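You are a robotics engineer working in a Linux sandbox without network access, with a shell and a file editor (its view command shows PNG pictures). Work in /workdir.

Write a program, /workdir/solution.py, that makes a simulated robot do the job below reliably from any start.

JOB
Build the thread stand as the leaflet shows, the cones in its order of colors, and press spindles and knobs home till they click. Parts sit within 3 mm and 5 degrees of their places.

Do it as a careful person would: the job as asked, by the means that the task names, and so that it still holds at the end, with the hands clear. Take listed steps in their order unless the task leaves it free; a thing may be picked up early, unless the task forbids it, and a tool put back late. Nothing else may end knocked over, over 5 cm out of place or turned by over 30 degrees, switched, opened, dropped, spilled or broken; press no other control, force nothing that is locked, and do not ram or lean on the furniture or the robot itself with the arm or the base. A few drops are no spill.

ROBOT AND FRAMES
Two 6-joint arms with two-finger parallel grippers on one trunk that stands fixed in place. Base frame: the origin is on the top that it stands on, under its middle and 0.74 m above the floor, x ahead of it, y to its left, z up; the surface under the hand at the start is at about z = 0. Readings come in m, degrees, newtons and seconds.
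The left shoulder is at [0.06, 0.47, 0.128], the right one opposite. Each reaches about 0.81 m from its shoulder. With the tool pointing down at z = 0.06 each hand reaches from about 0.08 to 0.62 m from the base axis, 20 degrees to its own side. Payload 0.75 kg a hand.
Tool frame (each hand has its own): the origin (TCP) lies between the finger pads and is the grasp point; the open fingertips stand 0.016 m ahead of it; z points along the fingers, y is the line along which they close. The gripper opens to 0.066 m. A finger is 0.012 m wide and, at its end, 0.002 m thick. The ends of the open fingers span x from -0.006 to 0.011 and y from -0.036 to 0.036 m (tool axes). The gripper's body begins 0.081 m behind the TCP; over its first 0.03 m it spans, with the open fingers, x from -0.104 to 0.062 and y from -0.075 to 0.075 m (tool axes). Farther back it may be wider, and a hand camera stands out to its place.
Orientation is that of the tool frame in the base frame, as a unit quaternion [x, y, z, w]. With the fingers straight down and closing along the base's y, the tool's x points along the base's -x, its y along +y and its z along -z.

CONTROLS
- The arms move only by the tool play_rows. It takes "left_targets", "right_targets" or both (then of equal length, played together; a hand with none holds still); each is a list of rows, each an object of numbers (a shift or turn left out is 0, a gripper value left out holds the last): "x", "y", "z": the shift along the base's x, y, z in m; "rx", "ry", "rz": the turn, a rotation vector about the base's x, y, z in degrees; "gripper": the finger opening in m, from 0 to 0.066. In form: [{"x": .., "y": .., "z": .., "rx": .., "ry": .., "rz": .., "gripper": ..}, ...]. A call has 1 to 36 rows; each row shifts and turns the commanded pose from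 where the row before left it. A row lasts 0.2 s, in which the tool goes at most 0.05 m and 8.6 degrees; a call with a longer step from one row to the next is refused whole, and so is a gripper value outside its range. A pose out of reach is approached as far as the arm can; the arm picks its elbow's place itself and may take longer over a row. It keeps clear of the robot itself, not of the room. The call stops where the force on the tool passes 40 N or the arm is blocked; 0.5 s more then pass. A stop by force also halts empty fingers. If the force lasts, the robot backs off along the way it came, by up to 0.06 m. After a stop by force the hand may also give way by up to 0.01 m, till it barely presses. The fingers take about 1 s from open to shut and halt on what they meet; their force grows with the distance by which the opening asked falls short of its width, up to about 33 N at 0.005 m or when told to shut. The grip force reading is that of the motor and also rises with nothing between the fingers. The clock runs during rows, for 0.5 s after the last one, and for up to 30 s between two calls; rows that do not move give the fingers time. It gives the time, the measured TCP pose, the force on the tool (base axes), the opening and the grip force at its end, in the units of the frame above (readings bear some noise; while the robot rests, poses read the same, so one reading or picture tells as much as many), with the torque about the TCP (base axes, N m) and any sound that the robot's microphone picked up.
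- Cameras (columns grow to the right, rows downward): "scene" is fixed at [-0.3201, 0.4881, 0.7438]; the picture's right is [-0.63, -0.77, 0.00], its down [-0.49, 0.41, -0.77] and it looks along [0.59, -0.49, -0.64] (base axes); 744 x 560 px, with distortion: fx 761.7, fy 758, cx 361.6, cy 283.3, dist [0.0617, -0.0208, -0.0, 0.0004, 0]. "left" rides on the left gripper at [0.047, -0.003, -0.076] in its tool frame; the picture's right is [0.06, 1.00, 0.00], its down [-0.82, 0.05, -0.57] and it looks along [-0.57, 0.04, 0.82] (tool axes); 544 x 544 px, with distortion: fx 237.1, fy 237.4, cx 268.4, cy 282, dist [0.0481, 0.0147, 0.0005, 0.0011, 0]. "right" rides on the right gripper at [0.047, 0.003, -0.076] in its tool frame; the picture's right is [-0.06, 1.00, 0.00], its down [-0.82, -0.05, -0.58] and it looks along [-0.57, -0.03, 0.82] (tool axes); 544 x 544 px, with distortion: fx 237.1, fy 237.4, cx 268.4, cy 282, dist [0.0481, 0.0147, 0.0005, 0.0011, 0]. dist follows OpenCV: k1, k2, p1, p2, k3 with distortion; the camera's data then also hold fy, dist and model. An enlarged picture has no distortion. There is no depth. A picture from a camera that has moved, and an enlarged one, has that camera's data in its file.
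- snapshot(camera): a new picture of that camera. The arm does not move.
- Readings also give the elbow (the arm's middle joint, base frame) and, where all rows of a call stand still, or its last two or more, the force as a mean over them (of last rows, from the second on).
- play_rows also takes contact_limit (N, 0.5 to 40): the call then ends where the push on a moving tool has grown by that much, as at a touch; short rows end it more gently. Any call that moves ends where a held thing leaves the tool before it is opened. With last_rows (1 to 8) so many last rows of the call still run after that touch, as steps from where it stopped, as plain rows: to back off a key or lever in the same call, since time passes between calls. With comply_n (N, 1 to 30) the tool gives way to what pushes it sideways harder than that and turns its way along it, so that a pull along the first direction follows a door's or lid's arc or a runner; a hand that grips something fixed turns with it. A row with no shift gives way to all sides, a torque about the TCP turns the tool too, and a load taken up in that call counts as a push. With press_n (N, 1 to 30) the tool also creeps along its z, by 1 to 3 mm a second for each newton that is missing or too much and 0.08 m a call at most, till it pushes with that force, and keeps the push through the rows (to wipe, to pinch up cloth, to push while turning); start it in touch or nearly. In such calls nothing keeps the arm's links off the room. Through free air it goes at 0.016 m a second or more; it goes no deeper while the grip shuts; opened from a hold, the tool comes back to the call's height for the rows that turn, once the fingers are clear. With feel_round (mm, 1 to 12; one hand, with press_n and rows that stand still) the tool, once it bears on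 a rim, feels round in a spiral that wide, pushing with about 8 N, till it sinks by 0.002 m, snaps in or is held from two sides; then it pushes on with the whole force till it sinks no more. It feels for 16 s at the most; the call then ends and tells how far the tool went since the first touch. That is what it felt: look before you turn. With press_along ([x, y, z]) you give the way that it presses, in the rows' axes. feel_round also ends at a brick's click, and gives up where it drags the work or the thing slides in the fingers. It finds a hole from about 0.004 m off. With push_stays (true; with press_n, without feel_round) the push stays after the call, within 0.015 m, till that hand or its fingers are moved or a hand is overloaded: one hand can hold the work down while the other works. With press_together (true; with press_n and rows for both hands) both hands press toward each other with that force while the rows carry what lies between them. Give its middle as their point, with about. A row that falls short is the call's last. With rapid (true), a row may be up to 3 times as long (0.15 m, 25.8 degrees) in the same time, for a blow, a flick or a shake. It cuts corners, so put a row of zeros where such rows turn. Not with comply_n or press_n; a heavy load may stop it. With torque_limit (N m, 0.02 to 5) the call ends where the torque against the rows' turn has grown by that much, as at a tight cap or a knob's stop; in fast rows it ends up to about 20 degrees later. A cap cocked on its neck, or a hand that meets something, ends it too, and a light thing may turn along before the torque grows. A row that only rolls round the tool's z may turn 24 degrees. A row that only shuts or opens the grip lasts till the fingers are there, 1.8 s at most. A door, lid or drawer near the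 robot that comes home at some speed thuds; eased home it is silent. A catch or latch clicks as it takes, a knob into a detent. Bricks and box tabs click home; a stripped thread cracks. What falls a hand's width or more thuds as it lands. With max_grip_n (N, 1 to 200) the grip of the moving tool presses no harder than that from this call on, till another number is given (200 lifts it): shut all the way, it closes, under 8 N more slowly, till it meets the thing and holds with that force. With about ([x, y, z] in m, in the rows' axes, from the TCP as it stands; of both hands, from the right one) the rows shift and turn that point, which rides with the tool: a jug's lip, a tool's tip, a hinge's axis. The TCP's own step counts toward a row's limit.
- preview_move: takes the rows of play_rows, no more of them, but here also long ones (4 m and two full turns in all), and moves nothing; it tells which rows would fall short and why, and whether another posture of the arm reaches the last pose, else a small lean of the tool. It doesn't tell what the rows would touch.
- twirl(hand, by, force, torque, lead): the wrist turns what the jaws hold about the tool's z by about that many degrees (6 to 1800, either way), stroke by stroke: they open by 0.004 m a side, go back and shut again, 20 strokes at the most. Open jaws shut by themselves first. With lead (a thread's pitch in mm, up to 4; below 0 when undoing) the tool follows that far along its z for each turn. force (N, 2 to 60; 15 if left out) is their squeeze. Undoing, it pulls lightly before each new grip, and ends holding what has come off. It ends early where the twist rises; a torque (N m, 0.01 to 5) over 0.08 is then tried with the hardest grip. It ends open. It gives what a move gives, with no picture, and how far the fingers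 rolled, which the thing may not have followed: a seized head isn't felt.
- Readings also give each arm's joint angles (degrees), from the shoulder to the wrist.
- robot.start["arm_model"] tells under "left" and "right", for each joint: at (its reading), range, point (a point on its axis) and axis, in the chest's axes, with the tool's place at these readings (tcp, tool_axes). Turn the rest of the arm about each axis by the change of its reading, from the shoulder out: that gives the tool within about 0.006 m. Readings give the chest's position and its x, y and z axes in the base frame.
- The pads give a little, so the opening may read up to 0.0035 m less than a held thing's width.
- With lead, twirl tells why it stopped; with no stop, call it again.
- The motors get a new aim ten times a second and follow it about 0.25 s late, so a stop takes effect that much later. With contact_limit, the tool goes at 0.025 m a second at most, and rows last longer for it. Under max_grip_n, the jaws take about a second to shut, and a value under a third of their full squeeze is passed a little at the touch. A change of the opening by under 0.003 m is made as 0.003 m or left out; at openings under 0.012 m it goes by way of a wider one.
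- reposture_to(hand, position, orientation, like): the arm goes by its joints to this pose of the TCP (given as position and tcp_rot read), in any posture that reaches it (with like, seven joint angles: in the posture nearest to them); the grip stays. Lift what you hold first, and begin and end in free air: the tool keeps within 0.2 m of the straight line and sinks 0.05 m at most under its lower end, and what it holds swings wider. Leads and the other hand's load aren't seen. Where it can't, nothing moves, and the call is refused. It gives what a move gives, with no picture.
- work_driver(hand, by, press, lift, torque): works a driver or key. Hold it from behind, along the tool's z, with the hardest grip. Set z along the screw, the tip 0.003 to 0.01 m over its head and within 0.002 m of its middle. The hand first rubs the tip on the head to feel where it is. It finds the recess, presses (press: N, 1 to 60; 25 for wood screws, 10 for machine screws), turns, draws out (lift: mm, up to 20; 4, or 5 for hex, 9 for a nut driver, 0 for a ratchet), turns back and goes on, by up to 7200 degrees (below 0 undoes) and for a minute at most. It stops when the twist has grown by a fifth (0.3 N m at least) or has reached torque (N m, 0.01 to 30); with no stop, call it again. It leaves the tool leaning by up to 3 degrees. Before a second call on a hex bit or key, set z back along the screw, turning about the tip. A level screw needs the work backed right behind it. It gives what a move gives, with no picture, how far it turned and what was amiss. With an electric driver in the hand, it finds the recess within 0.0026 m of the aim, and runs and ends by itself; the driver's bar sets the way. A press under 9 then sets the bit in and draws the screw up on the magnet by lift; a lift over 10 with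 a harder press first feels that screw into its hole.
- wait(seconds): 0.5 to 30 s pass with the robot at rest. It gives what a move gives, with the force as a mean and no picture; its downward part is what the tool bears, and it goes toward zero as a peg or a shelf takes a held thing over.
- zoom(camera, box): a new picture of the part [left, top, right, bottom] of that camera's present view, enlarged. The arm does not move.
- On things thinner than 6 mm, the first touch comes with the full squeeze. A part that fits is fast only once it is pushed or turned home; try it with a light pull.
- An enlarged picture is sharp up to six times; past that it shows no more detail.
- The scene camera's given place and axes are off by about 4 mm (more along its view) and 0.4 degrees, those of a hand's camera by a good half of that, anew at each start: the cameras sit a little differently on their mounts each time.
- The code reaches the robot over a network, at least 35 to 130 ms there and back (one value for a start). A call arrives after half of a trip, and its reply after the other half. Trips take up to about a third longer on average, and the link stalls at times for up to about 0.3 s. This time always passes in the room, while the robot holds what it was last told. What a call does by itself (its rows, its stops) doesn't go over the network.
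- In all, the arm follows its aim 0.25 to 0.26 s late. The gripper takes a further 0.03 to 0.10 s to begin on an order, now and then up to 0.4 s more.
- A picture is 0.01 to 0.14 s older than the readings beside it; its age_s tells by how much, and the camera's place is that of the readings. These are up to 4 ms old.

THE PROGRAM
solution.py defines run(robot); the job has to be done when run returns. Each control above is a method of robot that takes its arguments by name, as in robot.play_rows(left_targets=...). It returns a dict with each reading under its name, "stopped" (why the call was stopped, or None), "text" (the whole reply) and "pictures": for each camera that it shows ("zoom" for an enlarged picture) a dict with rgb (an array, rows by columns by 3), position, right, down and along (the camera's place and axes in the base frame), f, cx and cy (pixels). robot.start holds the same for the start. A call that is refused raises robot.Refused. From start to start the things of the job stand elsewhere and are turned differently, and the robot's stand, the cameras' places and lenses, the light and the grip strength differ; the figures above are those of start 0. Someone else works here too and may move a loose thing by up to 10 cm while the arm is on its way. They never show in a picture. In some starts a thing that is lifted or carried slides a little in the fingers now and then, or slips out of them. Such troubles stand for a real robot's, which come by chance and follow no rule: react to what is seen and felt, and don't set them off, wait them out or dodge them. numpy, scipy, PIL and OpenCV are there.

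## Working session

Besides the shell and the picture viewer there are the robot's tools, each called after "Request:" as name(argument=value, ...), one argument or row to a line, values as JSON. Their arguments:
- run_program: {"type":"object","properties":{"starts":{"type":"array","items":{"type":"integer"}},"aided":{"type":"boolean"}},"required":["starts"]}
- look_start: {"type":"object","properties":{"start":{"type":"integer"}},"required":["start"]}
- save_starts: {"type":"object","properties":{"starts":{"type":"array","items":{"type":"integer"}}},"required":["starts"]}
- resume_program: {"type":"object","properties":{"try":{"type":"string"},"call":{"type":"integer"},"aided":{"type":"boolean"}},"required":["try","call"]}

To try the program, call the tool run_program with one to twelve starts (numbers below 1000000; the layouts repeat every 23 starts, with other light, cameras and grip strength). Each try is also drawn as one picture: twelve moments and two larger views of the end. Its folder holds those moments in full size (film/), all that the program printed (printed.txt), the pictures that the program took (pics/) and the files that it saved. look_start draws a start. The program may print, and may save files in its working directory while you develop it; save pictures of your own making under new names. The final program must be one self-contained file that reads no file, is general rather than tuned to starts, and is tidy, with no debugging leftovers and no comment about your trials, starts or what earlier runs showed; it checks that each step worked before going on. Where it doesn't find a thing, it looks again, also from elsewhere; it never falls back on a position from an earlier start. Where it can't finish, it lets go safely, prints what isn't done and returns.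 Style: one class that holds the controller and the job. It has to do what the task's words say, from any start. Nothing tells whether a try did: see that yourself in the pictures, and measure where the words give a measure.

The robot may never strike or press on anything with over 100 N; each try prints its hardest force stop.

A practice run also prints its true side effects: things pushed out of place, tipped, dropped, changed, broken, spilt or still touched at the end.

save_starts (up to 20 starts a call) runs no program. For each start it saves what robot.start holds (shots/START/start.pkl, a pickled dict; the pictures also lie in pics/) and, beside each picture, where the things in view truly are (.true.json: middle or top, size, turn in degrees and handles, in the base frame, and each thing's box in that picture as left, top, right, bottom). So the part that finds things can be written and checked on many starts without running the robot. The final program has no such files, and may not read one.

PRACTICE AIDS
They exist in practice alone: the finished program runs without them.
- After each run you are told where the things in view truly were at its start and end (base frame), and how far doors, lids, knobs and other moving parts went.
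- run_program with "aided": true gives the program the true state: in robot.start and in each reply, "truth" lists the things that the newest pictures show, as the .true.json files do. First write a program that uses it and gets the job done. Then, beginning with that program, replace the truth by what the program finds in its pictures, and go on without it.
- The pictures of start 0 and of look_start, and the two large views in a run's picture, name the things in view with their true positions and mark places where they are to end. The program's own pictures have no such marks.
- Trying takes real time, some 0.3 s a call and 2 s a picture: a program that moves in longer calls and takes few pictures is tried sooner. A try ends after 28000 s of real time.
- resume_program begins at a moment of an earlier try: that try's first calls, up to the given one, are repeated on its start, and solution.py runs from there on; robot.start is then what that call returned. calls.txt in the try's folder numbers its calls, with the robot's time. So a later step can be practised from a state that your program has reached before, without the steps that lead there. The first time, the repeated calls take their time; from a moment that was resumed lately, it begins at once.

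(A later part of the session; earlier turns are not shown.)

```bash
cd /workdir && cat src/60_find.py src/70_plan.py
```

```text
    # ---- Finding things

    def gone(self, name, view):
        """Whether the view shows bare table where the map has the thing."""
        points = self.balls([name])[:, :3]
        shown = in_sight(view, points, self.screen(name)) & (unit(view.pose[:3, 3] - points)[:, 2] > 0.7)
        return shown.mean() > 0.3 and sample(coloured(view, "table"), project(view, points[shown]), cv2.INTER_NEAREST).mean() > 0.5

    def guesses(self, name, views):
        """Poses at which the views show the thing's colour and the map has nothing of that colour."""
        thing = self.things[name]
        known = self.balls(n for n, other in self.things.items() if not other.lost and (other.colour == thing.colour or n == "leaflet"))
        for view in views:
            coloured(view, thing.colour)
        views = [masked(view, known) for view in views]
        if thing.kind == "pad":
            return [shifted(T, -0.01 * UP) for T in flat_shapes(views, "dark", 0.01, 0.024, [0], 0.45)]
        if thing.kind in TURNED:
            z, least, most = {"cone": (0.035, 4e-4, 9e-3), "knob": (0.01, 1e-4, 1.5e-3)}[thing.kind]
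            points = [(-rays(view, pixel)[2], on_level(view, pixel, z)) for view in views for pixel in blobs(view, thing.colour, z, least, most)]
            return [frame(p - z * UP) for _, p in sorted(points, key=lambda p: -p[0])]
        z, half, origin = {"base": (BASE_TOP, (0.168, 0.042), (0, 0.006, 0)), "rack": (RACK_TOP, (0.067, 0.0445), (0, 0, -RACK_TOP)),
                           "bar": (REST_TOP + 0.009, (0.16, 0.011), (0, 0, -0.009))}[thing.kind]
        shapes = flat_shapes(views, thing.colour, z, half, np.radians(np.arange(0, 180, 3)), 0.35)
        return [T @ frame(R=turn_z(a)) @ frame(origin) for T in shapes for a in ((0, np.pi) if name == "base" else (0,))]

    def spot(self, name, views):
        """Looks for a lost thing in wide views and notes where it is."""
        kind, screen, fits = self.things[name].kind, self.screen(name), []
        for T in self.guesses(name, views)[:6] + ([] if self.things[name].local is None else [self.pose(name)]):
            points = carry(T, BALLS[kind][:, :3])
            best = sorted(views, key=lambda v: -in_sight(v, points, screen).mean() * unit(v.pose[:3, 3] - T[:3, 3])[2])[:2]
            spread = (0.008, 0.008, 0.001, 0, 0, 0 if kind in TURNED else 0.04)
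            fits += [fit_pose([view], kind, T, spread, (0.008, 0.004, 0.002, 0.001), screen=screen) for view in best]
            if max(fit.share * (fit.count > 40) for fit in fits) > 0.8:
                break
        fit = max(fits, key=lambda f: f.share * (f.count > 25), default=None)
        if fit and fit.share > {"knob": 0.3, "pad": 0.4, "cone": 0.5}.get(kind, 0.65) and fit.count > 25:
            self.note(name, fit.pose)
            LOG("spotted", name, fit.pose[:3, 3] * 1e3, round(fit.share, 2), fit.count)  # dev
            if name == "bar" and self.things["rest"].lost:
                self.note("rest", shifted(fit.pose, -fit.pose[2, 3] * UP))

    def notice(self, views):
        """Checks the map against wide views, and looks in them for all that is lost."""
        if self.things["leaflet"].lost:
            leaflet = max(filter(None, map(spot_leaflet, views)), key=lambda found: found.share, default=None)
            if leaflet:
                self.note("leaflet", leaflet.pose)
                self.order = leaflet.order
        for name, thing in self.things.items():
            if thing.colour and thing.on is None and not thing.lost and self.pose(name)[2, 2] > 0.4:
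                if not thing.lost and any(self.gone(name, view) for view in views): LOG("GONE", name, self.pose(name)[:3, 3] * 1e3)  # dev
                thing.lost = any(self.gone(name, view) for view in views)
        for name, thing in self.things.items():
            if thing.colour and thing.lost and not thing.stray:
                self.spot(name, views)

    def outlook(self, hand, goal):
        """A wide view from a tool frame, or None if the hand cannot get there."""
        try:
            self.park(HANDS[hand == "left"])
            self.travel(hand, goal, opening=OPEN, rest=2)
        except RuntimeError:
            return None
        return self.look(hand)

    def viewpoints(self, point, distance):
        """Hands and tool frames whose camera sees the point from that far, the handiest first."""
        found, balls = [], self.scenery()
        for hand in HANDS:
            for heading, lean in product(np.radians(np.arange(-180, 180, 20)), (0, -0.35, 0.35)):
                R = tool_axes(heading, lean)
                T = frame(point - R @ (self.arm[hand].mount[:3, 3] + distance * SIGHT), R)
                strain = self.strain(hand, T) + 3 * abs(lean)
                if strain < 6 and T[2, 3] > CRUISE + 0.02 and self.gap(hand, self.solve(hand, T), balls, hand_boxes(OPEN)) > 0.02:
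                    found.append((strain, hand, T))
        return [entry[1:] for entry in sorted(found, key=lambda entry: entry[0])]

    def stock_rack(self):
        """Tells the posts in the rack from the spindles by their outlines."""
        rods = [name for name, thing in self.things.items() if thing.kind in RODS]
        for hand, T in self.viewpoints(self.pose("rack")[:3, 3] + 0.09 * UP, 0.3)[:12:2]:
            view = self.outlook(hand, T)
            self.notice([view] if view else [])
            if view and not self.things["rack"].lost:
                feet = carry(self.pose("rack"), [(x, y, RACK_FLOOR) for x, y in RACK_HOLES])
                view = self.look(hand, np.r_[feet, feet + 0.171 * UP])
                fits = [[fit_pose([view], kind, frame(foot), (0.003, 0.003, 0.001, 0, 0, 0), (0.004, 0.002, 0.001))
                         for kind in RODS] for foot in feet]
                fits.sort(key=lambda pair: pair[1].share - pair[0].share)
                tall = [int(self.things[name].kind == "post") for name in rods]
                LOG("rack", [(round(a.share, 2), round(b.share, 2)) for a, b in fits])  # dev
                if all(pair[k].share > max(0.4, pair[1 - k].share + 0.05) for pair, k in zip(fits, tall)):
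                    for name, pair, k in zip(rods, fits, tall):
                        self.note(name, pair[k].pose, "rack")
                    return
        raise RuntimeError("the rods in the rack could not be told apart")

    def missing(self):
        """The lost things that are still worth a search."""
        return [name for name, thing in self.things.items()
                if thing.lost and self.searches[name] < 2 and (thing.colour or thing.local is not None or name == "leaflet")]

    def survey(self):
        """Looks over the whole table with both hands."""
        views = [self.outlook(hand, frame((x, SIDE[hand] * y, 0.28), tool_axes(0, np.radians(lean)))) for hand in HANDS[::-1] for x, y, lean in OUTLOOKS]
        self.notice([view for view in views if view])
        self.search()
        for name in ("leaflet", "rack"):
            if self.things[name].lost:
                raise RuntimeError(f"the {name} was not found")
        self.stock_rack()

    def search(self):
        """Looks from place after place, nearest to where a lost thing was last seen first, till nothing is lost."""
        places = [(x, y, heading) for x in (0.06, 0.17, 0.28, 0.39, 0.5)
                  for y, heading in ((-0.42, 0.3), (-0.28, -0.5), (-0.12, 0.6), (0.0, 0.0), (0.12, -0.6), (0.28, 0.5), (0.42, -0.3))]
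        mistaken = []
        while self.missing() and places:
            known = [self.pose(name)[:2, 3] for name in self.missing() if self.things[name].local is not None]
            places.sort(key=lambda place: min([np.linalg.norm(place[:2] - last) for last in known], default=0))
            x, y, heading = places.pop(0)
            hand = HANDS[y < 0]
            frames = [frame((x, y, 0.26) - 0.15 * R[:, 2] * (1, 1, 0), R) for R in (tool_axes(heading, lean) for lean in (0, 0.25, 0.5))]
            goal = next((T for T in frames if self.strain(hand, T) < 4), None)
            view = None if goal is None else self.outlook(hand, goal)
            if view:
                self.notice([view])
                suspects = [(name, self.suspect(name, view, mistaken)) for name in self.missing() if self.things[name].kind in ROLLER]
                for name, suspect in suspects:
                    if suspect and self.things[name].lost and not self.inspect(name, view, suspect):
                        mistaken.append((name, carry_balls(suspect.pose, BALLS[self.things[name].kind])))
        self.searches.update(self.missing())

    def likely_poses(self, name, views, around, within, mistaken=()):
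        """Groups of poses at which the views show something like a part that may lie any way up."""
        thing = self.things[name]
        alike = [n for n, other in self.things.items() if not other.lost and n not in ("base", "rack", "rest")
                 and (n == "leaflet" or thing.colour in (None, other.colour))]
        strip = BRIM if thing.kind in RODS else STRIP[:len(STRIP) * (thing.colour == "dark")]
        clutter = np.concatenate([*self.fixtures.values(), self.balls(alike), carry_balls(self.pose("base"), strip), *(balls for n, balls in mistaken if n == name)])
        return roller_poses([evidence(view, thing.colour, clutter) for view in views], thing.kind, self.screen(name), around, within, self.luck)

    def usual_poses(self, name, view):
        """Where a lost part may stand upright: in a free seat or a hole of the rack near its last place, or on the table."""
        thing = self.things[name]
        seats = [self.seat(thing.kind, hole) for hole in self.holes(thing.kind) if not self.part_at(thing.kind, hole)]
        seats += [self.pose("rack") @ frame((x, y, RACK_FLOOR)) for x, y in RACK_HOLES if thing.kind in RODS]
        seats = [T for T in seats if thing.local is not None and np.linalg.norm((T - self.pose(name))[:2, 3]) < 0.03]
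        return [[T] for T in seats + (self.guesses(name, [view])[:1] if thing.colour else [])]

    def fit_closely(self, name, hand, poses, close=()):
        """Enlarges the place of the first pose and fits a part to that and to earlier close views."""
        kind = self.things[name].kind
        close = [*close, self.close_up(hand, carry_balls(poses[0], BALLS[kind]) + (0, 0, 0, 0.012 + ROLLER[kind][1] / 5))]
        fit = best_roller(close, kind, poses, self.screen(name), self.balls(["base", "rack"]))
        LOG("inspected", name, len(close), round(fit.share, 2), carry(fit.pose, ROLLER[kind][0] * UP) * 1e3, fit.pose[:3, 2])  # dev
        return Record(pose=fit.pose, share=fit.share, close=close)

    def suspect(self, name, view, mistaken):
        """The best fit of a lost part to enlargements of what is like it in the present view, or None."""
        kind, best = self.things[name].kind, None
        around, within = (np.array([0.3, 0, 0]), 1.0) if self.things[name].local is None else (self.pose(name)[:3, 3], 0.25)
        taken = np.concatenate([self.screen(name, "base", "rack", "rest"), *(balls for n, balls in mistaken if n == name)])
        for poses in self.usual_poses(name, view) + self.likely_poses(name, [view], around, within, mistaken)[:3]:
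            if in_sight(view, carry(poses[0], BALLS[kind][:, :3]), taken).mean() > 0.5:
                fit = self.fit_closely(name, view.camera, poses)
                best = fit if fit.share > (best.share if best else 0.42) else best
                if fit.share > 0.65:
                    break
        return best

    def inspect(self, name, view, fit):
        """Looks at a suspect from two more sides, and notes its pose if it is the lost part; tells whether it is."""
        kind, views = self.things[name].kind, [view]
        middle, half, _ = ROLLER[kind]
        for hand, T in self.viewpoints(carry(fit.pose, middle * UP), 0.21 + half / 2):
            eye, at = (T @ self.arm[hand].mount)[:3, 3], carry(fit.pose, middle * UP)
            if (len(views) < 3 and fit.share > 0.3 and all(unit(eye - at) @ unit(other.pose[:3, 3] - at) < 0.88 for other in views)
                    and blocked(eye, carry(fit.pose, BALLS[kind][:, :3]), self.screen(name, "base", "rack", "rest")).mean() < 0.3):
                views += filter(None, [self.outlook(hand, T)])
                if len(views) > len(fit.close):
                    others = self.likely_poses(name, views, at, 0.02)[:1]
                    fit = self.fit_closely(name, hand, [fit.pose, *(T for poses in others for T in poses)], fit.close)
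        if fit.share < (0.48 if len(views) > 1 else 0.7):
            return False
        self.note(name, max(self.alike(kind, fit.pose), key=lambda T: T[2, 2]))
        self.things[name].stray = True
        self.claim_seat(name)
        self.notice(views)
        return True

    @staticmethod
    def alike(kind, pose):
        """The pose, and its reverse if the part is the same both ways up."""
        return [pose] + [reverse(kind, pose)] * (kind in ("spindle", "pad"))

    # ---- Planning grips

    def strain(self, hand, T):
        """How awkward a tool frame is for the arm; infinite out of reach."""
        q = self.solve(hand, T)
        if q is None or q[2] < np.radians(34):
            return np.inf
        q = np.degrees(q)
        return (max(58 - q[2], q[2] - 145, 0) / 13) ** 2 + (q[3] / 70) ** 2 + (q[5] / 150) ** 2 + (max(35 - q[4], q[4] - 108, 0) / 12) ** 2

    @staticmethod
    def backing(kind, hold):
        """How far the tool must go back along its fingers for them to be clear of the thing."""
        balls = carry_balls(hold, BALLS[kind])
        return next((d for d in np.arange(0.015, 0.14, 0.005) if gap_to_boxes(hand_boxes(0), frame((0, 0, -d)), balls) > 0.008), 0.14)

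    def stance(self, hand, frames, way, opening, name, floor=0.0, least=0.002):
        """The cost and frame of the best of the tool frames for handling a thing; way(T) gives the other frames that the tool must pass."""
        balls, boxes = self.scenery([name], floor), hand_boxes(opening)
        best = np.inf, None
        for strain, T in sorted(((self.strain(hand, T) + self.luck.random() * self.unrest, T) for T in frames), key=lambda pair: pair[0]):
            if strain >= best[0]:
                break
            passed = [T, *way(T)]
            strain = (strain + max(self.strain(hand, P) for P in passed)) / 2
            gap = 0.02
            for P in passed if strain < best[0] else ():
                gap = min(gap, self.gap(hand, self.solve(hand, P), balls, boxes, floor=floor))
                if gap < least:
                    break
            cost = strain + ((0.02 - gap) / 0.009) ** 2 + max(0.002 - gap, 0) / 0.0003
            if gap >= least and cost < best[0]:
                best = cost, T
        return best

    @staticmethod
    def turnings(kind):
        return [frame(R=turn_z(a)) for a in np.radians(np.arange(0, 360, {"bar": 180, "spindle": 6}.get(kind, 12)))]

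    @staticmethod
    def from_above(frames, opening, floor, roll=0.1):
        """Those of the tool frames whose fingers point down and close about level, raised as far as the fingertips need."""
        frames = [T for T in frames if abs(T[2, 1]) < roll and T[2, 2] < -0.55]
        lifts = [max(0, floor + 0.001 - undersides(hand_boxes(opening), T).min()) for T in frames]
        return [shifted(T, lift * UP) for T, lift in zip(frames, lifts) if lift < 0.006]

    def way_out(self, name, pose):
        """The shifts that free a part: first along the table if something lies over it, then up."""
        load = carry_balls(pose, BALLS[self.things[name].kind])
        balls = self.scenery([name], bottom(load))

        def gap(shift):
            return gap_to_balls(load + np.r_[shift, 0], balls)

        need = min(gap(np.zeros(3)), 0.002) - 0.002
        for far, a in [(0, 0), *product(np.arange(0.02, 0.08, 0.01), np.radians(np.arange(0, 360, 30)))]:
            slide = far * turn_z(a)[:, 0]
            if (all(gap(slide + z * UP) > (0.005 if far else need) for z in np.arange(0.005, 0.1, 0.005))
                    and all(gap(share * slide) > need for share in (0.25, 0.5, 0.75, 1))):
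                return [slide] * bool(far) + [slide + next((z for z in (0.04, 0.06, 0.08) if gap(slide + z * UP) > 0.002), 0.1) * UP]
        return [0.04 * UP]

    def grasps(self, name, pose, tight=False):
        """The ways to take a part that lies at the pose, the cheapest first; tight ones may brush against what is next to it."""
        kind, found = self.things[name].kind, []
        grip, floor = GRIP[kind], max(0.0, bottom(carry_balls(pose, BALLS[kind])) - 0.005 * (kind == "bar"))
        gape, out = grip.width + 0.007 if tight else grip.gape, self.way_out(name, pose)
        heights = grip.heights if pose[2, 2] > 0.7 else sorted(grip.heights, key=lambda height: abs(height - ROLLER[kind][0]))
        for hand, way_up, lean in product(HANDS, self.alike(kind, pose), np.radians(grip.leans)):
            R, seats = tool_axes(0, lean), lean < 1
            for height in heights:
                G = frame(height * UP - R @ (TIP - grip.depth * UP), R)
                frames = self.from_above([way_up @ Z @ G for Z in self.turnings(kind)], gape, floor, 0.45 if tight or kind == "bar" else 0.1)
                blind = unit(carry(inverse(G @ self.arm[hand].mount), -HOVER * UP))[2] < 0.705
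                if not frames or (seats and blind) or gap_to_boxes([b[-4:] for b in hand_boxes(gape)], G, BALLS[kind]) < 0.005:
                    continue
                back = self.backing(kind, inverse(G))

                def way(T):
                    far = max(back, (CRUISE - T[2, 3]) / -T[2, 2] + 0.02)
                    return [T @ frame((0, 0, -d)) for d in np.linspace(far, 0, 4, endpoint=False)] + [shifted(T, shift) for shift in out]

                cost, T = self.stance(hand, frames, way, gape, name, floor, -0.004 if tight else 0.002)
                if T is not None:
                    awkward = min(lean / (0.3 if kind == "pad" else 0.45), 2.5) ** 2 + (height != heights[0])
                    found.append(Record(hand=hand, name=name, pose=way_up, tool=T, hold=inverse(T) @ way_up, watch=way(T)[0],
                                        back=back, gape=gape, out=out, seats=seats, stop=None, cost=cost + awkward))
                    if cost < 2:
                        break
        return sorted(found, key=lambda grasp: grasp.cost)

    def seat(self, kind, hole):
        """Where a part belongs."""
        return self.pose("base") @ frame((0 if kind == "bar" else HOLE_X[hole], 0, SEAT[kind].z))

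    def aside(self, hand, kind, hold, T):
        """The shift that takes a part, held so over its seat, out of the camera's line of sight to the mouth."""
        if kind == "bar":
            return -0.028 * np.sign(T[0, 1]) * T[:3, 1]
        ahead, eye = unit(np.cross(T[:3, 1], UP)), T[:3, :3] @ (self.arm[hand].mount - hold)[:3, 3]
        radius = max(r for _, r in TURNED[kind].outline) / 1000
        return max(radius + 0.008 + HOVER * (eye @ ahead) / (eye[2] + HOVER), 0) * ahead

    def seating(self, hand, name, hold, hole):
        """The best way to seat a part that is held so; a ring may be let go a little above its seat."""
        kind = self.things[name].kind
        seat, back, best = self.seat(kind, hole), self.backing(kind, hold), Record(cost=np.inf)
        for drop in (0, 0.008, 0.016, 0.024) if kind in ("pad", "cone") else (0,):
            rise = SEAT[kind].slide + HOVER - drop

            def way(T):
                return [shifted(T, rise * UP + self.aside(hand, kind, hold, T)), shifted(T, rise / 2 * UP),
                        T @ frame((0, 0, -back / 2)), T @ frame((0, 0, -back))]

            if drop / 0.008 < best.cost and hold[2, 2] < -0.45:
                frames = [shifted(seat @ Z @ inverse(hold), drop * UP) for Z in self.turnings(kind)]
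                cost, T = self.stance(hand, frames, way, GRIP[kind].width + 0.012, name, BASE_TOP)
                if cost + drop / 0.008 < best.cost:
                    best = Record(cost=cost + drop / 0.008, tool=T, hover=way(T)[0], drop=drop)
        return best

    def setting(self, hand, name, hold, pose):
        """The best way to set a part that is held so down on the table at the pose."""
        kind = self.things[name].kind
        back, opening = self.backing(kind, hold), GRIP[kind].width + 0.012

        def way(T):
            return [shifted(T, CRUISE * UP), shifted(T, CRUISE / 2 * UP), T @ frame((0, 0, -back))]

        frames = self.from_above([pose @ Z @ inverse(hold) for Z in self.turnings(kind)], opening, 0, 0.2)
        roomy = frames and gap_to_balls(carry_balls(pose, BALLS[kind]), self.scenery([name])) > 0.012
        cost, T = self.stance(hand, frames if roomy else [], way, opening, name)
        return Record(cost=cost + 6 * (kind in RODS and pose[2, 2] > 0.7), tool=T, pose=pose)

    def direct(self, grasps, hole):
        """The cheapest of the grasps with which a part can be seated at once, or None."""
        best = None
        for grasp in grasps:
            if grasp.seats and (best is None or grasp.cost < best.total):
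                total = grasp.cost + self.seating(grasp.hand, grasp.name, grasp.hold, hole).cost
                if total < (best.total if best else np.inf):
                    best = Record(**vars(grasp), total=total)
        return best

    def free_spots(self, name, hands):
        """Bare places on the table, the roomiest and nearest to those hands first."""
        spots = np.array([(x, y, 0.02) for x in np.arange(0.05, 0.46, 0.01) for y in np.arange(-0.36, 0.361, 0.01)])
        balls = self.scenery([name])
        room = np.array([(np.linalg.norm(balls[:, :3] - spot, axis=1) - balls[:, 3]).min() for spot in spots]) - GRIP[self.things[name].kind].width / 2
        far = np.max([np.abs(np.linalg.norm(spots - self.arm[hand].shoulder, axis=1) - 0.38) for hand in hands], 0)
        cost = np.where(room > 0.015, (np.maximum(far - 0.1, 0) / 0.05) ** 2 + (np.maximum(0.06 - room, 0) / 0.02) ** 2, np.inf)
        for _ in range(6):
            if np.isfinite(cost.min()):
                spot = spots[cost.argmin()]
                cost[np.linalg.norm(spots - spot, axis=1) < 0.05] = np.inf
                yield spot * (1, 1, 0)

    def stops(self, name, hands, lying):
        """Poses in which a part can rest at bare places: upright, and also lying if that is asked for."""
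        kind = self.things[name].kind
        turns = [turn_z(np.pi / 2)]
        if lying and kind != "pad":
            tilt = {"bar": 0, "cone": np.radians(95.3)}.get(kind, np.pi / 2)
            turns += [turn_z(a) @ turn_y(tilt) for a in np.radians(np.arange(0, 360, 60))]
        return [resting_pose(kind, spot, R) for spot in self.free_spots(name, hands) for R in turns]

    def plan(self, name, hole):
        """How to take a part: for its seat, or for a stop on the table from where it can be taken better."""
        thing, pose = self.things[name], self.pose(name)
        grasps = self.grasps(name, pose) or (self.grasps(name, pose, tight=True) if thing.stray or self.unrest else [])
        best = self.direct(grasps, hole)
        if grasps and (thing.stray or thing.kind in ("pad", "cone", "knob")) and (best is None or best.total > grasps[0].cost + 4):
            hands = {grasps[0].hand, HANDS[bool(self.seat("pad", hole)[1, 3] < 0)]}
            for stop in self.stops(name, hands, lying=pose[2, 2] < 0.7 or thing.kind == "bar"):
                settings = [(grasp, self.setting(grasp.hand, name, grasp.hold, stop)) for grasp in grasps[:6]]
                grasp, setting = min(settings, key=lambda pair: pair[0].cost + pair[1].cost)
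                total = grasp.cost + setting.cost + 3
                if total < (best.total if best else np.inf):
                    then = self.direct(self.grasps(name, stop), hole)
                    total += then.total if then else 40 + 10 * self.luck.random() - 10 * stop[2, 2]
                    if total < (best.total if best else np.inf):
                        best = Record(**{**vars(grasp), "stop": stop}, total=total)
        return best
```

```bash
cd /workdir && cat src/75_handle.py
```

```text
    # ---- Measuring parts

    def close_up(self, hand, balls):
        return self.look(hand, np.concatenate([balls[:, :3] + balls[:, 3:] * way for way in np.r_[np.eye(3), -np.eye(3)]]))

    def measure(self, name, views, spread, pivot=(0, 0, 0), reach=0.004):
        """Fits a thing to the views near where the map has it, and notes the pose; tells whether it was found there."""
        thing = self.things[name]
        fit = fit_pose(views, thing.kind, self.pose(name), spread, (reach, reach / 2, 0.001, 0.0005), pivot, self.screen(name))
        LOG("  measure", name, round(fit.share, 2), fit.count, (carry(fit.pose, pivot) - carry(self.pose(name), pivot)) * 1e3, np.degrees(fit.pose[:2, 2]), np.sqrt(np.diag(fit.cover))[:3] * 1e3)  # dev
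        found = fit.share > 0.35 and fit.count > 20
        if found:
            self.note(name, fit.pose, thing.on)
        return found

    def locate(self, hand, name):
        """Measures where a part lies, from close by; it counts as lost if it is not there."""
        thing, upward = self.things[name], np.abs(self.pose(name)[2, :3])
        swing = 0.003 + 0.007 * (thing.kind in RODS) + 0.04 * upward
        spread = np.r_[0.004 - 0.0025 * upward, swing * (1, 1, thing.kind == "bar")]
        pivot = GRIP[thing.kind].heights[0] if upward[2] > 0.7 else ROLLER[thing.kind][0]
        thing.lost = not self.measure(name, [self.close_up(hand, self.balls([name]))], spread, pivot * UP, 0.005)
        return not thing.lost

    def measure_hold(self, hand):
        """Measures how the held part sits in the fingers, where it may have slid or swung; tells whether it was seen."""
        name, width = self.held(hand), self.width(hand)
        thing, grip = self.things[name], GRIP[self.things[name].kind]
        if width < 0.3 * grip.width:
            return False
        view = self.close_up(hand, self.balls([name]) + (0, 0, 0, 0.008))
        pivot, best, best_score = carry(inverse(thing.local), TIP - grip.depth * UP), None, 0.25
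        spread = (0.002, 0.0007, 0.003, 0.015, 0.05, 0.02 * (name == "bar"))
        squash = min(1.0, (width + 0.001) / grip.width) if grip.pinch else 1.0
        for doubt, swing, sink in sorted((min(0.6 * abs(a) + 8 * abs(b), 0.25), a, b) for a in np.arange(-8, 9) * 0.07 for b in (0, 0.005, 0.01, -0.004)):
            if best_score + doubt > 0.68:
                break
            T = view.tool @ thing.local @ frame(pivot - sink * UP, turn_y(swing)) @ frame(-pivot)
            fit = fit_pose([view], thing.kind, T, spread, (0.003, 0.0015, 0.0007, 0.0005), pivot, squash=squash)
            if fit.share - doubt > best_score and fit.count > 20:
                best, best_score = fit, fit.share - doubt
        LOG("  hold", name, "unseen") if best is None else LOG("  hold", name, round(best.share, 2), best.count, "moved", (inverse(view.tool) @ best.pose - thing.local)[:3, 3] * 1e3, np.degrees((inverse(view.tool) @ best.pose - thing.local)[:3, 2]), "w", round(self.width(hand) * 1e3, 1))  # dev
        if best:
            thing.local = inverse(view.tool) @ best.pose
        return best is not None

    def check_hold(self, hand):
        if not self.measure_hold(hand):
            raise RuntimeError(f"the {self.held(hand)} is not seen in the fingers")

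    def measure_base(self, views, hole):
        """Measures the base afresh, true above all at that hole."""
        at = np.array([HOLE_X[hole], 0, 0])
        if not self.measure("base", views, (0.003, 0.003, 0.002, 0.003, 0.003, 0.01), at):
            self.things["base"].lost = True
            raise RuntimeError("the base is not where it was")
        R = turn_z(yaw_of(self.pose("base")))
        self.note("base", frame(carry(self.pose("base"), at) - R @ at, R))

    def rod_in(self, hole):
        return self.part_at("spindle", hole) or self.part_at("post", hole)

    def top(self, name):
        """The middle of a turned part's top, in its own frame."""
        return TURNED[self.things[name].kind].outline[-1][0] / 1000 * UP

    def find_mouth(self, hand, hole, wide):
        """Measures the point at which a part enters: the hole's mouth, or the top of the rod in it."""
        rod = self.rod_in(hole)
        mouth = carry(self.pose("base"), (HOLE_X[hole], 0, 0))
        view = self.close_up(hand, self.balls([rod]) + (0, 0, 0, 0.012) if rod else np.array([[*mouth, 0.03]]))
        self.measure_base([wide, view], hole)
        if not rod:
            return carry(self.pose("base"), (HOLE_X[hole], 0, 0))
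        self.measure(rod, [view], (0.0004, 0.0004, 0.0005, 0.012, 0.012, 0))
        return carry(self.pose(rod), self.top(rod))

    def claim_seat(self, name):
        """Notes a part as seated if it sits at a free seat that it may have; tells whether it does."""
        thing = self.things[name]
        for hole in self.holes(thing.kind):
            off = inverse(self.seat(thing.kind, hole)) @ self.pose(name)
            straight = off[2, 2] > np.cos(np.radians(5)) and (name != "bar" or abs(off[1, 0]) < 0.03)
            if (straight and np.hypot(*off[:2, 3]) < 0.003 and abs(off[2, 3] - SEAT[thing.kind].catch) < 0.0035
                    and name in self.candidates(thing.kind, hole) and not self.part_at(thing.kind, hole)):
                self.note(name, self.pose(name), "base")
                thing.hole, thing.stray = hole, False
                return True
        return False

    # ---- Handling parts

    def layout(self):
        return np.array([np.zeros(3) if thing.lost else self.pose(name)[:3, 3] for name, thing in self.things.items() if thing.on not in HANDS])

    def unmoved(self, layout):
        return np.abs(self.layout() - layout).max() < 0.006

    def pick(self, grasp):
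        """Takes a part and lifts it; does nothing more once things turn out to have been moved."""
        hand, name = grasp.hand, grasp.name
        thing, grip = self.things[name], GRIP[self.things[name].kind]
        LOG("pick", name, hand, "lean %.0f" % np.degrees(np.arccos(np.clip(-grasp.hold[2, 2], -1, 1))), "cost %.1f" % grasp.total, "" if grasp.stop is None else f"stop {grasp.stop[:3, 3] * 1e3} {grasp.stop[:3, 2]}", "gape", grasp.gape, np.array(grasp.out).ravel() * 1e3)  # dev
        self.note(name, grasp.pose, thing.on)
        layout = self.layout()

        def goal(back):
            return self.pose(name) @ inverse(grasp.hold) @ frame((0, 0, -back))

        def still_there():
            found = self.locate(hand, name)
            self.notice([self.look(hand)])
            return found and self.unmoved(layout)

        self.park(HANDS[hand == "left"])
        self.travel(hand, grasp.watch, opening=grasp.gape, rest=3)
        if not still_there():
            return
        if np.linalg.norm(goal(grasp.back)[:3, 3] - grasp.watch[:3, 3]) > 0.015:
            self.glide(hand, goal(grasp.back), 0.09, rest=2)
            if not still_there():
                return
        self.settle(hand, goal(grasp.back - 0.004), TIP, 0.0012)
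        self.glide(hand, goal(0), 0.04)
        self.settle(hand, goal(0), TIP, 0.001, 4)
        LOG("  at grasp", self.miss(hand, goal(0), TIP) * 1e3)  # dev
        width = self.pinch(hand, grip.pinch) if grip.pinch else self.grip(hand, 0)
        LOG("  width", width * 1e3, self.state[hand + "_finger_force"])  # dev
        if not -0.005 < width - grip.width < 0.003:
            self.let_go(hand, grasp.gape, grasp.back)
            self.lose(name)
            raise RuntimeError(f"the fingers missed the {name}")
        T = self.tool(hand)
        hold = inverse(T) @ self.pose(name)
        if thing.kind in TURNED:
            hold = hold @ frame(R=turn_z(np.arctan2(-hold[1, 0], hold[1, 1])))
        hold[1, 3] -= carry(hold, (0, 0, carry(inverse(hold), TIP)[2]))[1]
        thing.on, thing.local, self.offers = hand, hold, 0
        for shift in grasp.out:
            self.glide(hand, shifted(T, shift), 0.04, rest=2)
        self.check_hold(hand)

    def let_go(self, hand, opening, back):
        self.grip(hand, min(opening, OPEN))
        self.glide(hand, self.tool(hand) @ frame((0, 0, -back)), 0.06, rest=1)

    def upright(self, hand, R):
        """The tool axes nearest to R in which the held part stands straight."""
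        return turn(np.cross(R @ self.things[self.held(hand)].local[:3, 2], UP)) @ R

    def set_down(self, hand, pose):
        """Sets the held part down on the table, unless the place turns out to be taken or the hold to have changed."""
        name = self.held(hand)
        thing, setting = self.things[name], self.setting(hand, name, self.things[name].local, pose)
        LOG("set down", name, pose[:3, 3] * 1e3, pose[:3, 2])  # dev
        if setting.tool is None:
            return
        self.travel(hand, shifted(setting.tool, CRUISE * UP), rest=2)
        layout = self.layout()
        self.notice([self.look(hand)])
        self.measure_hold(hand)
        setting = self.setting(hand, name, thing.local, pose)
        if setting.tool is not None and self.unmoved(layout):
            self.glide(hand, shifted(setting.tool, 0.008 * UP), 0.07)
            self.glide(hand, shifted(setting.tool, -0.002 * UP), 0.02, touching=True)
            LOG("  down at", self.pose(name)[:3, 3] * 1e3)  # dev
            back = self.backing(thing.kind, thing.local)
            self.note(name, shifted(self.pose(name), (pose[2, 3] - self.pose(name)[2, 3]) * UP))
            thing.stray = pose[2, 2] < 0.99 or thing.kind in (*RODS, "bar")
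            self.let_go(hand, GRIP[thing.kind].width + 0.012, back)
            if not self.locate(hand, name):
                self.lose(name)

    def put_away(self, hand):
        """Sets the held part down at any bare place: at rest if that can be done, else as it hangs in the fingers."""
        name = self.held(hand)
        thing = self.things[name]
        hanging = [resting_pose(thing.kind, spot, tool_axes(heading) @ thing.local[:3, :3])
                   for spot in self.free_spots(name, [hand]) for heading in np.radians(np.arange(0, 360, 60))]
        for poses in (self.stops(name, [hand], lying=True), hanging):
            setting = min((self.setting(hand, name, thing.local, pose) for pose in poses), key=lambda setting: setting.cost, default=None)
            if setting and setting.tool is not None:
                return self.set_down(hand, setting.pose)
        raise RuntimeError(f"no way to set the {name} down")

    def alignment(self, hand, hole, R, wide):
        """The tool frame, turned about as R, at which the held part begins to enter, and its points that do."""
        name, R = self.held(hand), self.upright(hand, R)
        hold = self.things[name].local
        if name != "bar":
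            return frame(self.find_mouth(hand, hole, wide) - R @ hold[:3, 3], R), hold[None, :3, 3]
        self.find_mouth(hand, 5 * int(R[:, 0] @ self.pose("base")[:3, 0] < 0), wide)
        tips = np.array([carry(self.pose(rod), self.top(rod)) for rod in map(self.rod_in, (0, 5))])
        along, wanted = R @ hold[:3, 0], unit(tips[1] - tips[0])
        R = turn_z(np.cross(along, wanted)[2] / (along @ wanted)) @ R
        return frame(tips.mean(0) - R @ hold[:3, 3], R), carry(hold, np.outer(HOLE_X[::5], (1, 0, 0)))

    def enter(self, hand, goal, feet):
        """Brings the feet down just past the goal frame, on the line along which the shoulder alone moves them; tells whether they went in."""
        reach = carry(goal, feet).mean(0) - self.arm[hand].shoulder
        slant = UP - reach[2] * reach * (1, 1, 0) / (reach[:2] @ reach[:2])
        trace = []  # dev
        self.glide(hand, shifted(goal, 0.009 * slant), 0.04)
        for height in (0.0065, 0.004, 0.002):
            self.steer(hand, shifted(goal, height * slant), feet)
        self.settle(hand, shifted(goal, 0.002 * slant), feet, 0.0005 + 0.0002 * len(feet))
        trace.append(self.miss(hand, goal, feet).ravel() * 1e3)  # dev
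        for height, due in ((-0.002, 9), (-0.006, -0.0008), (-0.008, -0.0033)):
            self.steer(hand, shifted(goal, (height + 0.002) * UP - 0.002 * slant), feet, touching=True)
            trace.append(self.miss(hand, goal, feet).ravel() * 1e3)  # dev
            reached = self.miss(hand, goal, feet)[:, 2].mean()
            if not -0.0037 < reached < due:
                break
        LOG("  try", *np.round(trace, 1))  # dev
        return reached < -0.0037

    def mate(self, hand, hole, seating):
        """Brings the held part over its hole or rod, feels it in, lowers it and lets go."""
        name, layout = self.held(hand), self.layout()
        thing, seat = self.things[name], SEAT[self.things[name].kind]
        LOG("mate", name, hole, "cost %.1f" % seating.cost, seating.drop)  # dev
        self.offers += 1
        self.travel(hand, seating.hover, rest=3)
        wide, planned, clicks = self.look(hand), thing.local, self.clicks
        self.notice([wide])
        self.check_hold(hand)
        if not self.unmoved(layout) or np.abs(thing.local - planned)[:3, 2:].max(0) @ (1, 12) > 0.12:
            return
        goal, feet = self.alignment(hand, hole, seating.tool[:3, :3], wide)
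        if not self.enter(hand, shifted(goal, self.luck.normal(0, min(0.0003 * self.unrest, 0.001), 3) * (1, 1, 0)), feet):
            self.glide(hand, shifted(goal, HOVER * UP), 0.04)
            raise RuntimeError(f"the {name} did not go in")
        seated = shifted(goal, (seat.catch + seating.drop - seat.slide) * UP)
        for _ in range(3):
            self.glide(hand, shifted(seated, -0.001 * UP), 0.03, touching=True, rest=1)
            short = self.miss(hand, seated, feet)[:, 2].mean()
            if short < 0.002:
                break
        LOG("  lowered", self.miss(hand, seated, feet).ravel() * 1e3, INFO(self, hand))  # dev
        if name == "bar" and short > 0.006:
            self.glide(hand, shifted(goal, HOVER * UP), 0.02)
            raise RuntimeError("the bar is not on both posts")
        back = self.backing(thing.kind, thing.local)
        self.note(name, shifted(self.seat(thing.kind, hole), seat.catch * UP))
        self.let_go(hand, GRIP[thing.kind].width + 0.012, back)
        tilt = 0.01 if thing.kind in RODS else 0.005
        view = self.close_up(hand, self.balls([name]))
        if not (self.measure(name, [view], (0.001, 0.001, 0.003, tilt, tilt, 0.01 * (name == "bar"))) and self.claim_seat(name)):
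            self.lose(name)
            raise RuntimeError(f"the {name} is not seen at its seat")
        thing.home = self.clicks > clicks

    def press(self, name):
        """Presses a part home with the tips of the shut fingers, harder and harder till it clicks."""
        thing, top, stances = self.things[name], carry(self.pose(name), self.top(name)), []
        for hand in HANDS:
            frames = [frame(top - R @ TIP, R) for R in (tool_axes(heading) for heading in np.radians(np.arange(0, 360, 12)))]
            cost, T = self.stance(hand, frames, lambda T: [shifted(T, 0.03 * UP)], 0, name)
            stances.append((cost + 10 * np.linalg.norm(top - self.arm[hand].shoulder), hand, T))
        cost, hand, T = min(stances, key=lambda stance: stance[0])
        if T is None:
            raise RuntimeError(f"no way to press the {name}")
        LOG("press", name, hand, "cost %.1f" % cost)  # dev
        self.park(HANDS[hand == "left"])
        self.travel(hand, shifted(T, 0.03 * UP), opening=0, rest=3)
        wide = self.look(hand)
        view = self.close_up(hand, self.balls([name]) + (0, 0, 0, 0.01))
        self.measure_base([wide, view], thing.hole)
        if not self.measure(name, [view], (0.001, 0.001, 0.0015, 0.012, 0.012, 0)):
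            self.lose(name)
            raise RuntimeError(f"the {name} is not seen at its seat")
        goal = shifted(T, carry(self.pose(name), self.top(name)) - top)
        top, clicks = carry(goal, TIP), self.clicks
        self.glide(hand, shifted(goal, 0.008 * UP), 0.05)
        self.settle(hand, shifted(goal, 0.003 * UP), TIP, 0.0008)
        self.steer(hand, shifted(goal, -0.002 * UP), TIP, touching=True)
        for force in (12, 22, 28, 33, 38, 43, 48):
            stopped = self.drive(hand, [self.solve(hand, goal)], rest=1, push=(top, -force * UP))
            LOG("  push", force, self.miss(hand, goal, TIP) * 1e3, INFO(self, hand), self.clicks - clicks)  # dev
            if stopped or self.clicks > clicks or np.linalg.norm(self.miss(hand, goal, TIP)) > 0.008:
                break
        self.drive(hand, [self.solve(hand, goal)], touching=True)
        self.glide(hand, shifted(goal, 0.03 * UP), 0.05, rest=1)
        if self.clicks == clicks:
            raise RuntimeError(f"the {name} did not click")
        thing.home = True
        self.note(name, shifted(self.pose(name), -SEAT[thing.kind].catch * UP), "base")
```

```bash
cd /workdir && cat src/80_job.py src/99_run.py exp/dev.py exp/full.py exp/inj.py exp/fi.py exp/j1.py exp/j3.py tmp/stat.py tmp/ed.py tmp/lg.sh tmp/ov.py
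```

```text
    # ---- The job

    def holes(self, kind):
        """The holes at which parts of a kind belong, in the order in which they are served."""
        rising = [int(hole) for hole in np.argsort(carry(self.pose("base"), np.outer(HOLE_X, (1, 0, 0)))[:, 1])]
        inner, ends = rising[1:5], rising[::5]
        return {"spindle": inner, "pad": inner[::-1], "cone": inner, "post": ends, "bar": [0], "knob": ends[::-1]}[kind]

    def candidates(self, kind, hole):
        """The parts that may still go to that hole."""
        return [name for name, thing in self.things.items()
                if thing.kind == kind and thing.hole is None and (kind != "cone" or thing.colour == self.order[hole - 1])]

    def part_at(self, kind, hole):
        return next((name for name, thing in self.things.items() if thing.kind == kind and thing.hole == hole), None)

    def open_steps(self):
        """What is still to do, in the leaflet's order."""
        steps = []
        for kind in ("spindle", "pad", "cone", "post", "bar", "knob"):
            parts = {hole: self.things.get(self.part_at(kind, hole)) for hole in self.holes(kind)}
            steps += [("fit", kind, hole) for hole, part in parts.items() if not part]
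            steps += [("press home", kind, hole) for hole, part in parts.items() if SEAT[kind].catch and not (part and part.home)]
        return steps

    def fetch(self, kind, hole):
        """Takes a part for that hole, one that has gone astray first, and sets it down again if it needs another grip."""
        names = [name for name in self.candidates(kind, hole) if not self.things[name].lost]
        for group in ([name for name in names if self.things[name].stray], [name for name in names if not self.things[name].stray]):
            grasp = min(filter(None, (self.plan(name, hole) for name in group)), key=lambda grasp: grasp.total, default=None)
            if grasp:
                self.pick(grasp)
                if grasp.stop is not None and self.held(grasp.hand):
                    self.set_down(grasp.hand, grasp.stop)
                return
        raise RuntimeError(f"no {kind} can be taken")

    def advance(self, action, kind, hole):
        """Makes the next move toward a step; a part that will not go in is set down and taken anew."""
        hand = next(filter(self.held, HANDS), None)
        if hand:
            name = self.held(hand)
            wanted = action == "fit" and name in self.candidates(kind, hole) and self.offers < 6
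            seating = self.seating(hand, name, self.things[name].local, hole) if wanted else None
            if seating and seating.cost < np.inf:
                self.mate(hand, hole, seating)
            else:
                self.put_away(hand)
        elif self.missing():
            self.search()
        elif action == "fit":
            self.fetch(kind, hole)
        else:
            self.press(self.part_at(kind, hole))

    def recover(self):
        """Finds out whether a part that was carried is still in the fingers."""
        for hand in filter(self.held, HANDS):
            name = self.held(hand)
            self.play(hand, [{}] * 4)
            if not self.measure_hold(hand) and self.grip(hand, 0) < 0.004:
                self.note(name, shifted(self.pose(name), -bottom(self.balls([name])) * UP))
                self.lose(name)

    def prepare(self):
        self.find_base()
        self.calibrate()
        CHECKPOINT(self, "calibrated")  # dev
        self.survey()
        CHECKPOINT(self, "surveyed")  # dev

    def build(self):
        """Works through the open steps, with other choices after each trouble."""
        tries = Counter()
        while True:
            step = next((step for step in self.open_steps() if step[0] == "fit" or tries[step] < 5), None)
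            if step is None or tries[step] == 30:
                return
            if step[1] == STOP_AT: return  # dev
            if not tries[step]:
                self.unrest = 0.0
            CHECKPOINT(self, step)  # dev
            tries[step] += 1
            try:
                self.advance(*step)
            except RuntimeError as trouble:
                LOG("TROUBLE", trouble)  # dev
                self.unrest += 0.7
                self.recover()

    def withdraw(self):
        """Sets down what is still held and takes both hands out of the way, open."""
        for hand in sorted(HANDS, key=lambda hand: not self.held(hand)):
            for _ in range(3):
                try:
                    if self.held(hand):
                        self.put_away(hand)
                    if not self.held(hand):
                        self.park(hand)
                        self.grip(hand, OPEN)
                        break
                except RuntimeError as trouble:
                    print(f"While withdrawing: {trouble}.")

    def run(self):
        try:
            self.prepare()
            self.build()
            undone = [f"{action} the {kind}" + f" at hole {hole + 1} of 6" * (kind != "bar") for action, kind, hole in self.open_steps()]
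        except RuntimeError as trouble:
            undone = [f"build the stand ({trouble})"]
        self.withdraw()
        print("Not done: " + "; ".join(undone) + "." if undone else "The thread stand is built.")


def run(robot):
    ThreadStand(robot).run()


import pickle, time, os
np.set_printoptions(precision=2,suppress=True,linewidth=200)
def pack(v):
    d={k:x for k,x in vars(v).items() if k in ('camera','f','centre','pose','tool','read_joints')}
    d['png']=cv2.imencode('.png',v.colours.astype(np.uint8))[1].tobytes(); d['free']=cv2.imencode('.png',v.free)[1].tobytes()
    return d
def save_state(s,name):
    d={k:v for k,v in vars(s).items() if k not in('robot',)}
    d['state']={k:v for k,v in s.state.items() if k!='pictures'}
    pickle.dump(d,open(name,'wb'))
def load_state(robot,path):
    s=ThreadStand.__new__(ThreadStand); vars(s).update(pickle.load(open(path,'rb'))); s.robot=robot; s.log=[]
    if not hasattr(s,'things'):
        s.things={name: Record(kind=kind, colour=colour, on=None, local=None, lost=True, hole=None, home=False) for name, kind, colour in THINGS}
        s.note('base',s.base); s.order=None; s.clicks=0; s.luck=np.random.default_rng(0); s.unrest=0
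    for t in s.things.values():
        if not hasattr(t,'stray'): t.stray=False
    if not hasattr(s,'searches'): s.searches=Counter(); s.offers=0
    return s
def resume(robot,run,name='state.pkl'):
    s=load_state(robot,f'/workdir/runs/{run}/{name}'); s.state=robot.start; s.views=[]
    for h,a in s.arm.items():
        if not hasattr(a,'command'): s.rebase(h)
    return s
def snap(s,cam,points=None,border=0.1):
    v=s.look(cam,points,border); s.views.append(pack(v)); pickle.dump(s.views,open('views.pkl','wb')); return v
def around(p,r,h=0): return [np.add(p,d) for d in ((r,0,0),(-r,0,0),(0,r,0),(0,-r,0),(r,0,h),(-r,0,h),(0,r,h),(0,-r,h))]
def info(s,h): 
    st=s.state
    return f"t{st['t']:.1f} p{s.tool(h)[:3,3]*1e3} F{np.array(st[h+'_ft_force'])} w{st[h+'_grip_width']*1e3:.1f} g{st[h+'_finger_force']} stop={st['stopped']}"
def gauge(s,c):
    b=carry(s.base,(0,-.006,0)); a=np.arctan2(b[1],b[0])-np.arctan2(c[1],c[0])
    return lambda *p: turn_z(a)@np.array(p,float)
def fitpart(v,kind,T,spread,reaches=(0.004,0.002,0.001,0.0005),**k):
    return fit_pose(v if isinstance(v,list) else [v],lambda eye:turned_edges(kind,eye),T,spread,reaches,**k)
def extra(s):
    return [l for l in s.state['text'].split('\n') if not l.startswith(('left','right','chest','t:'))]
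STOP_AT=None
VERBOSE=False
DEV=Record(calls=0,t=0,file=None,views={},notes=[])
def LOG(*a):
    line=f"[{DEV.calls} {DEV.t:.0f}s] "+' '.join(map(str,a))
    if DEV.file: DEV.file.write(line+'\n'); DEV.file.flush()
    elif os.environ.get('V'): print(line)
    if a[0] in('TROUBLE','GONE','STOPPED'): DEV.notes.append(line[:90])
def INFO(s,h):
    st=s.state
    return f"F{np.array(st[h+'_ft_force'])} w{st[h+'_grip_width']*1e3:.1f} stop={st['stopped']}"
def CHECKPOINT(s,what):
    if DEV.file and not os.path.exists(f'state_{DEV.calls}.pkl'):
        LOG('checkpoint',what); save_state(s,f'state_{DEV.calls}.pkl'); pickle.dump(DEV.views,open('meta.pkl','wb'))
class Counted:
    def __init__(s,robot): s.r=robot; s.start=robot.start; s.Refused=robot.Refused
    def __getattr__(s,k):
        def call(**kw):
            DEV.calls+=1
            out=getattr(s.r,k)(**kw); DEV.t=out.get('t',DEV.t)
            for l in out['text'].splitlines():
                if l.startswith('heard') and 'snap' not in l: LOG('HEARD',l)
            if out.get('stopped'): LOG('stopped' if 'in row 1 ' in out['stopped'] and 'left the tool' in out['stopped'] and len(list(kw.values())[0])==1 else 'STOPPED',out['stopped'][:70])
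            return out
        return call
def start_dev(robot,run=None,call=0):
    DEV.file=open('log.txt','w'); DEV.calls=call; robot=Counted(robot)
    mv=ThreadStand.make_view
    def make_view(s,camera,picture):
        v=mv(s,camera,picture)
        DEV.views[DEV.calls]=dict({k:x for k,x in vars(v).items() if k in ('camera','f','centre','pose','tool','read_joints')},
            free=cv2.imencode('.png',v.free)[1].tobytes(),things=pickle.dumps(s.things),state={k:x for k,x in s.state.items() if k not in('pictures','truth')})
        return v
    ThreadStand.make_view=make_view
    if run is None: return ThreadStand(robot)
    return resume(robot,run,f'state_{call}.pkl' if os.path.exists(f'/workdir/runs/{run}/state_{call}.pkl') else 'state.pkl')
def finish_dev(s,job):
    import traceback
    t=time.process_time()
    try: job(); msg='finished'
    except RuntimeError as e: msg='GAVE UP: '+str(e)
    except Exception as e: msg=str(e) if type(e).__name__=='Cut' else traceback.format_exc()[-500:]
    LOG(msg); CHECKPOINT(s,'end'); pickle.dump(DEV.views,open('meta.pkl','wb'))
    print('\n'.join(DEV.notes[:8])); print(msg,f'calls {DEV.calls} cpu {time.process_time()-t:.0f}')
def run(robot):
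    s=start_dev(robot)
    def job():
        s.prepare(); s.build(); s.withdraw()
        if s.open_steps(): raise RuntimeError(str(s.open_steps()[:2]))
    finish_dev(s,job)
def inject(s,robot,chance,seed=0,kinds=None):
    rng=np.random.default_rng(int(abs(robot.start['left_position'][0]*1e4+robot.start['right_position'][1]*1e6))+seed)
    travel,play=ThreadStand.travel,ThreadStand.play; seen=set()
    def travel2(self,hand,goal,**o):
        name=self.held(hand)
        if name and name not in seen:
            seen.add(name); kind=self.things[name].kind
            if rng.random()<chance and (kinds is None or kind in kinds):
                def cut(self,hand,rows,**o):
                    ThreadStand.play=play
                    k=int(min(len(rows)-1,len(rows)*rng.uniform(0.05,0.95)))
                    rows=[dict(r) for r in rows[:k+3]]; rows[k]['gripper']=min(GRIP[kind].width+0.012,OPEN)
                    play(self,hand,rows,**o); self.grip(hand,GRIP[kind].pinch); self.rebase(hand)
                    LOG('INJECT',name,self.pose(name)[:3,3]*1e3); DEV.drops.append(name); raise RuntimeError('cut '+name)
                ThreadStand.play=cut
        try: return travel(self,hand,goal,**o)
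        finally: ThreadStand.play=play
    ThreadStand.travel=travel2; DEV.drops=[]
class Cut(Exception): pass
def limit_search(n=130):
    search,outlook=ThreadStand.search,ThreadStand.outlook; DEV.since=None
    def search2(self):
        DEV.since=DEV.calls
        try: return search(self)
        finally: DEV.since=None
    def outlook2(self,*a):
        if DEV.since is not None and DEV.calls-DEV.since>n: raise Cut('long search '+str(self.missing()))
        return outlook(self,*a)
    ThreadStand.search,ThreadStand.outlook=search2,outlook2
limit_search()
def run(robot):
    s=start_dev(robot); inject(s,robot,0.3,SEED)
    def job():
        s.prepare(); s.build(); s.withdraw()
        if s.open_steps(): raise RuntimeError(str(s.open_steps()[:2]))
    finish_dev(s,job)
SEED=0
STOP_AT=None
def run(robot):
    s=start_dev(robot,'035_start0',455)
    finish_dev(s,s.build)
def run(robot):
    s=start_dev(robot,'039_start24',341)
    for n,t in s.things.items():
        if t.hole==-1: s.lose(n)
    def job():
        s.search()
        for n,t in s.things.items():
            if t.stray: LOG('found',n,t.lost,carry(s.pose(n),ROLLER[t.kind][0]*UP)*1e3,s.pose(n)[:3,2])
    finish_dev(s,job)
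import re,sys,glob,numpy as np
np.set_printoptions(precision=1,suppress=True,linewidth=200)
from collections import defaultdict
tries=defaultdict(list); pads=[]; holds=defaultdict(list); low=defaultdict(list); seat=defaultdict(list)
def nums(s): return [float(x) for x in re.findall(r'-?\d+\.?\d*(?:e-?\d+)?',s)]
kind=lambda n: n.split()[1] if 'cone' in n else n.split()[0]
for f in sorted(sum((glob.glob(f'/workdir/runs/{p}*/log.txt') for p in sys.argv[1:]),[])):
    cur=None; last=''
    for l in open(f):
        m=re.match(r'\[(\d+) \d+s\] +(.*)',l)
        if not m: continue
        t=m[2]
        if t.startswith('pick'):
            n=re.match(r'pick (.*?) (left|right) lean (\d+)',t); cur=Rec=dict(run=f.split('/')[-2][4:],call=m[1],name=n[1],hand=n[2],lean=int(n[3]),tries=[],holds=[]); tries[kind(n[1])].append(cur)
        elif t.startswith('try'): cur['tries'].append([nums(x) for x in re.findall(r'\[(.*?)\]',t)])
        elif t.startswith('width'): cur['w']=nums(t)
        elif t.startswith('at grasp'): cur['at']=nums(t)
        elif t.startswith('hold'): cur['holds'].append(nums(t.split(cur['name'])[1]) if cur['name'] in t else [0]*9)
        elif t.startswith('lowered'): cur['low']=nums(t.split('F')[0])[-1]
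        elif t.startswith('measure') and last.startswith('lowered'): cur['seat']=nums(t.split(cur['name'])[1])[:5]
        last=t
for k,v in tries.items():
    v=[c for c in v if c['tries']]
    print(k,len(v),'tries',[f"{len(c['tries'])}@{c['lean']}" for c in v if len(c['tries'])>1],'short',[round(c['low'],1) for c in v if c.get('low',0)>2])
    e=np.array([np.hypot(*(np.array(t[1])[:2])) for c in v for t in c['tries']]); print('   contact err pct50,90,max',np.percentile(e,[50,90,100]))
    print('   hold shares',np.sort([h[0] for c in v for h in c['holds']])[:10]*100,' seat shares',np.sort([c['seat'][0] for c in v if 'seat' in c])[:6]*100, 'z',np.percentile([c['seat'][4] for c in v if 'seat' in c],[0,10,50,90,100]))
for c in tries['pad']:
    if 'w' in c: print(c['run'],c['call'],c['hand'][0],c['lean'],np.array(c['w']),'at z',c['at'][2],'swing',[h[5] for h in c['holds']],'w',[h[-1] for h in c['holds']])
def sub(f,a,b,n=1):
    f='/workdir/'+f; s=open(f).read(); assert a in s,(f,a); open(f,'w').write(s.replace(a,b,n))
def between(f,a,b,new):
    f='/workdir/'+f; s=open(f).read(); i=s.index(a); j=s.index(b,i) if b else len(s); open(f,'w').write(s[:i]+new+s[j:])
#!/bin/bash
# lg.sh RUN from to [pattern to exclude]
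awk -v a=$2 -v b=$3 '{c=substr($1,2)+0; if(c>=a&&c<=b) print}' /workdir/runs/$1/log.txt | grep -vE "checkpoint${4:+|$4}" | sed -E '/measure|inspected|likely/s/\] \[[^]]*\]$/]/; s/  +/ /g; s/\[ /[/g' | cut -c1-${W:-140}
exec(open('/workdir/tmp/off.py').read())
run=sys.argv[1]; calls=[a for a in sys.argv[2:]]
ims=[run_view(run,int(c[:-1])).rgb if c.endswith('r') else overlay(run,int(c)) for c in calls]
n=len(ims); show(ims,min(n,3) if n!=4 else 2,1 if n<=6 else 0.75)
```

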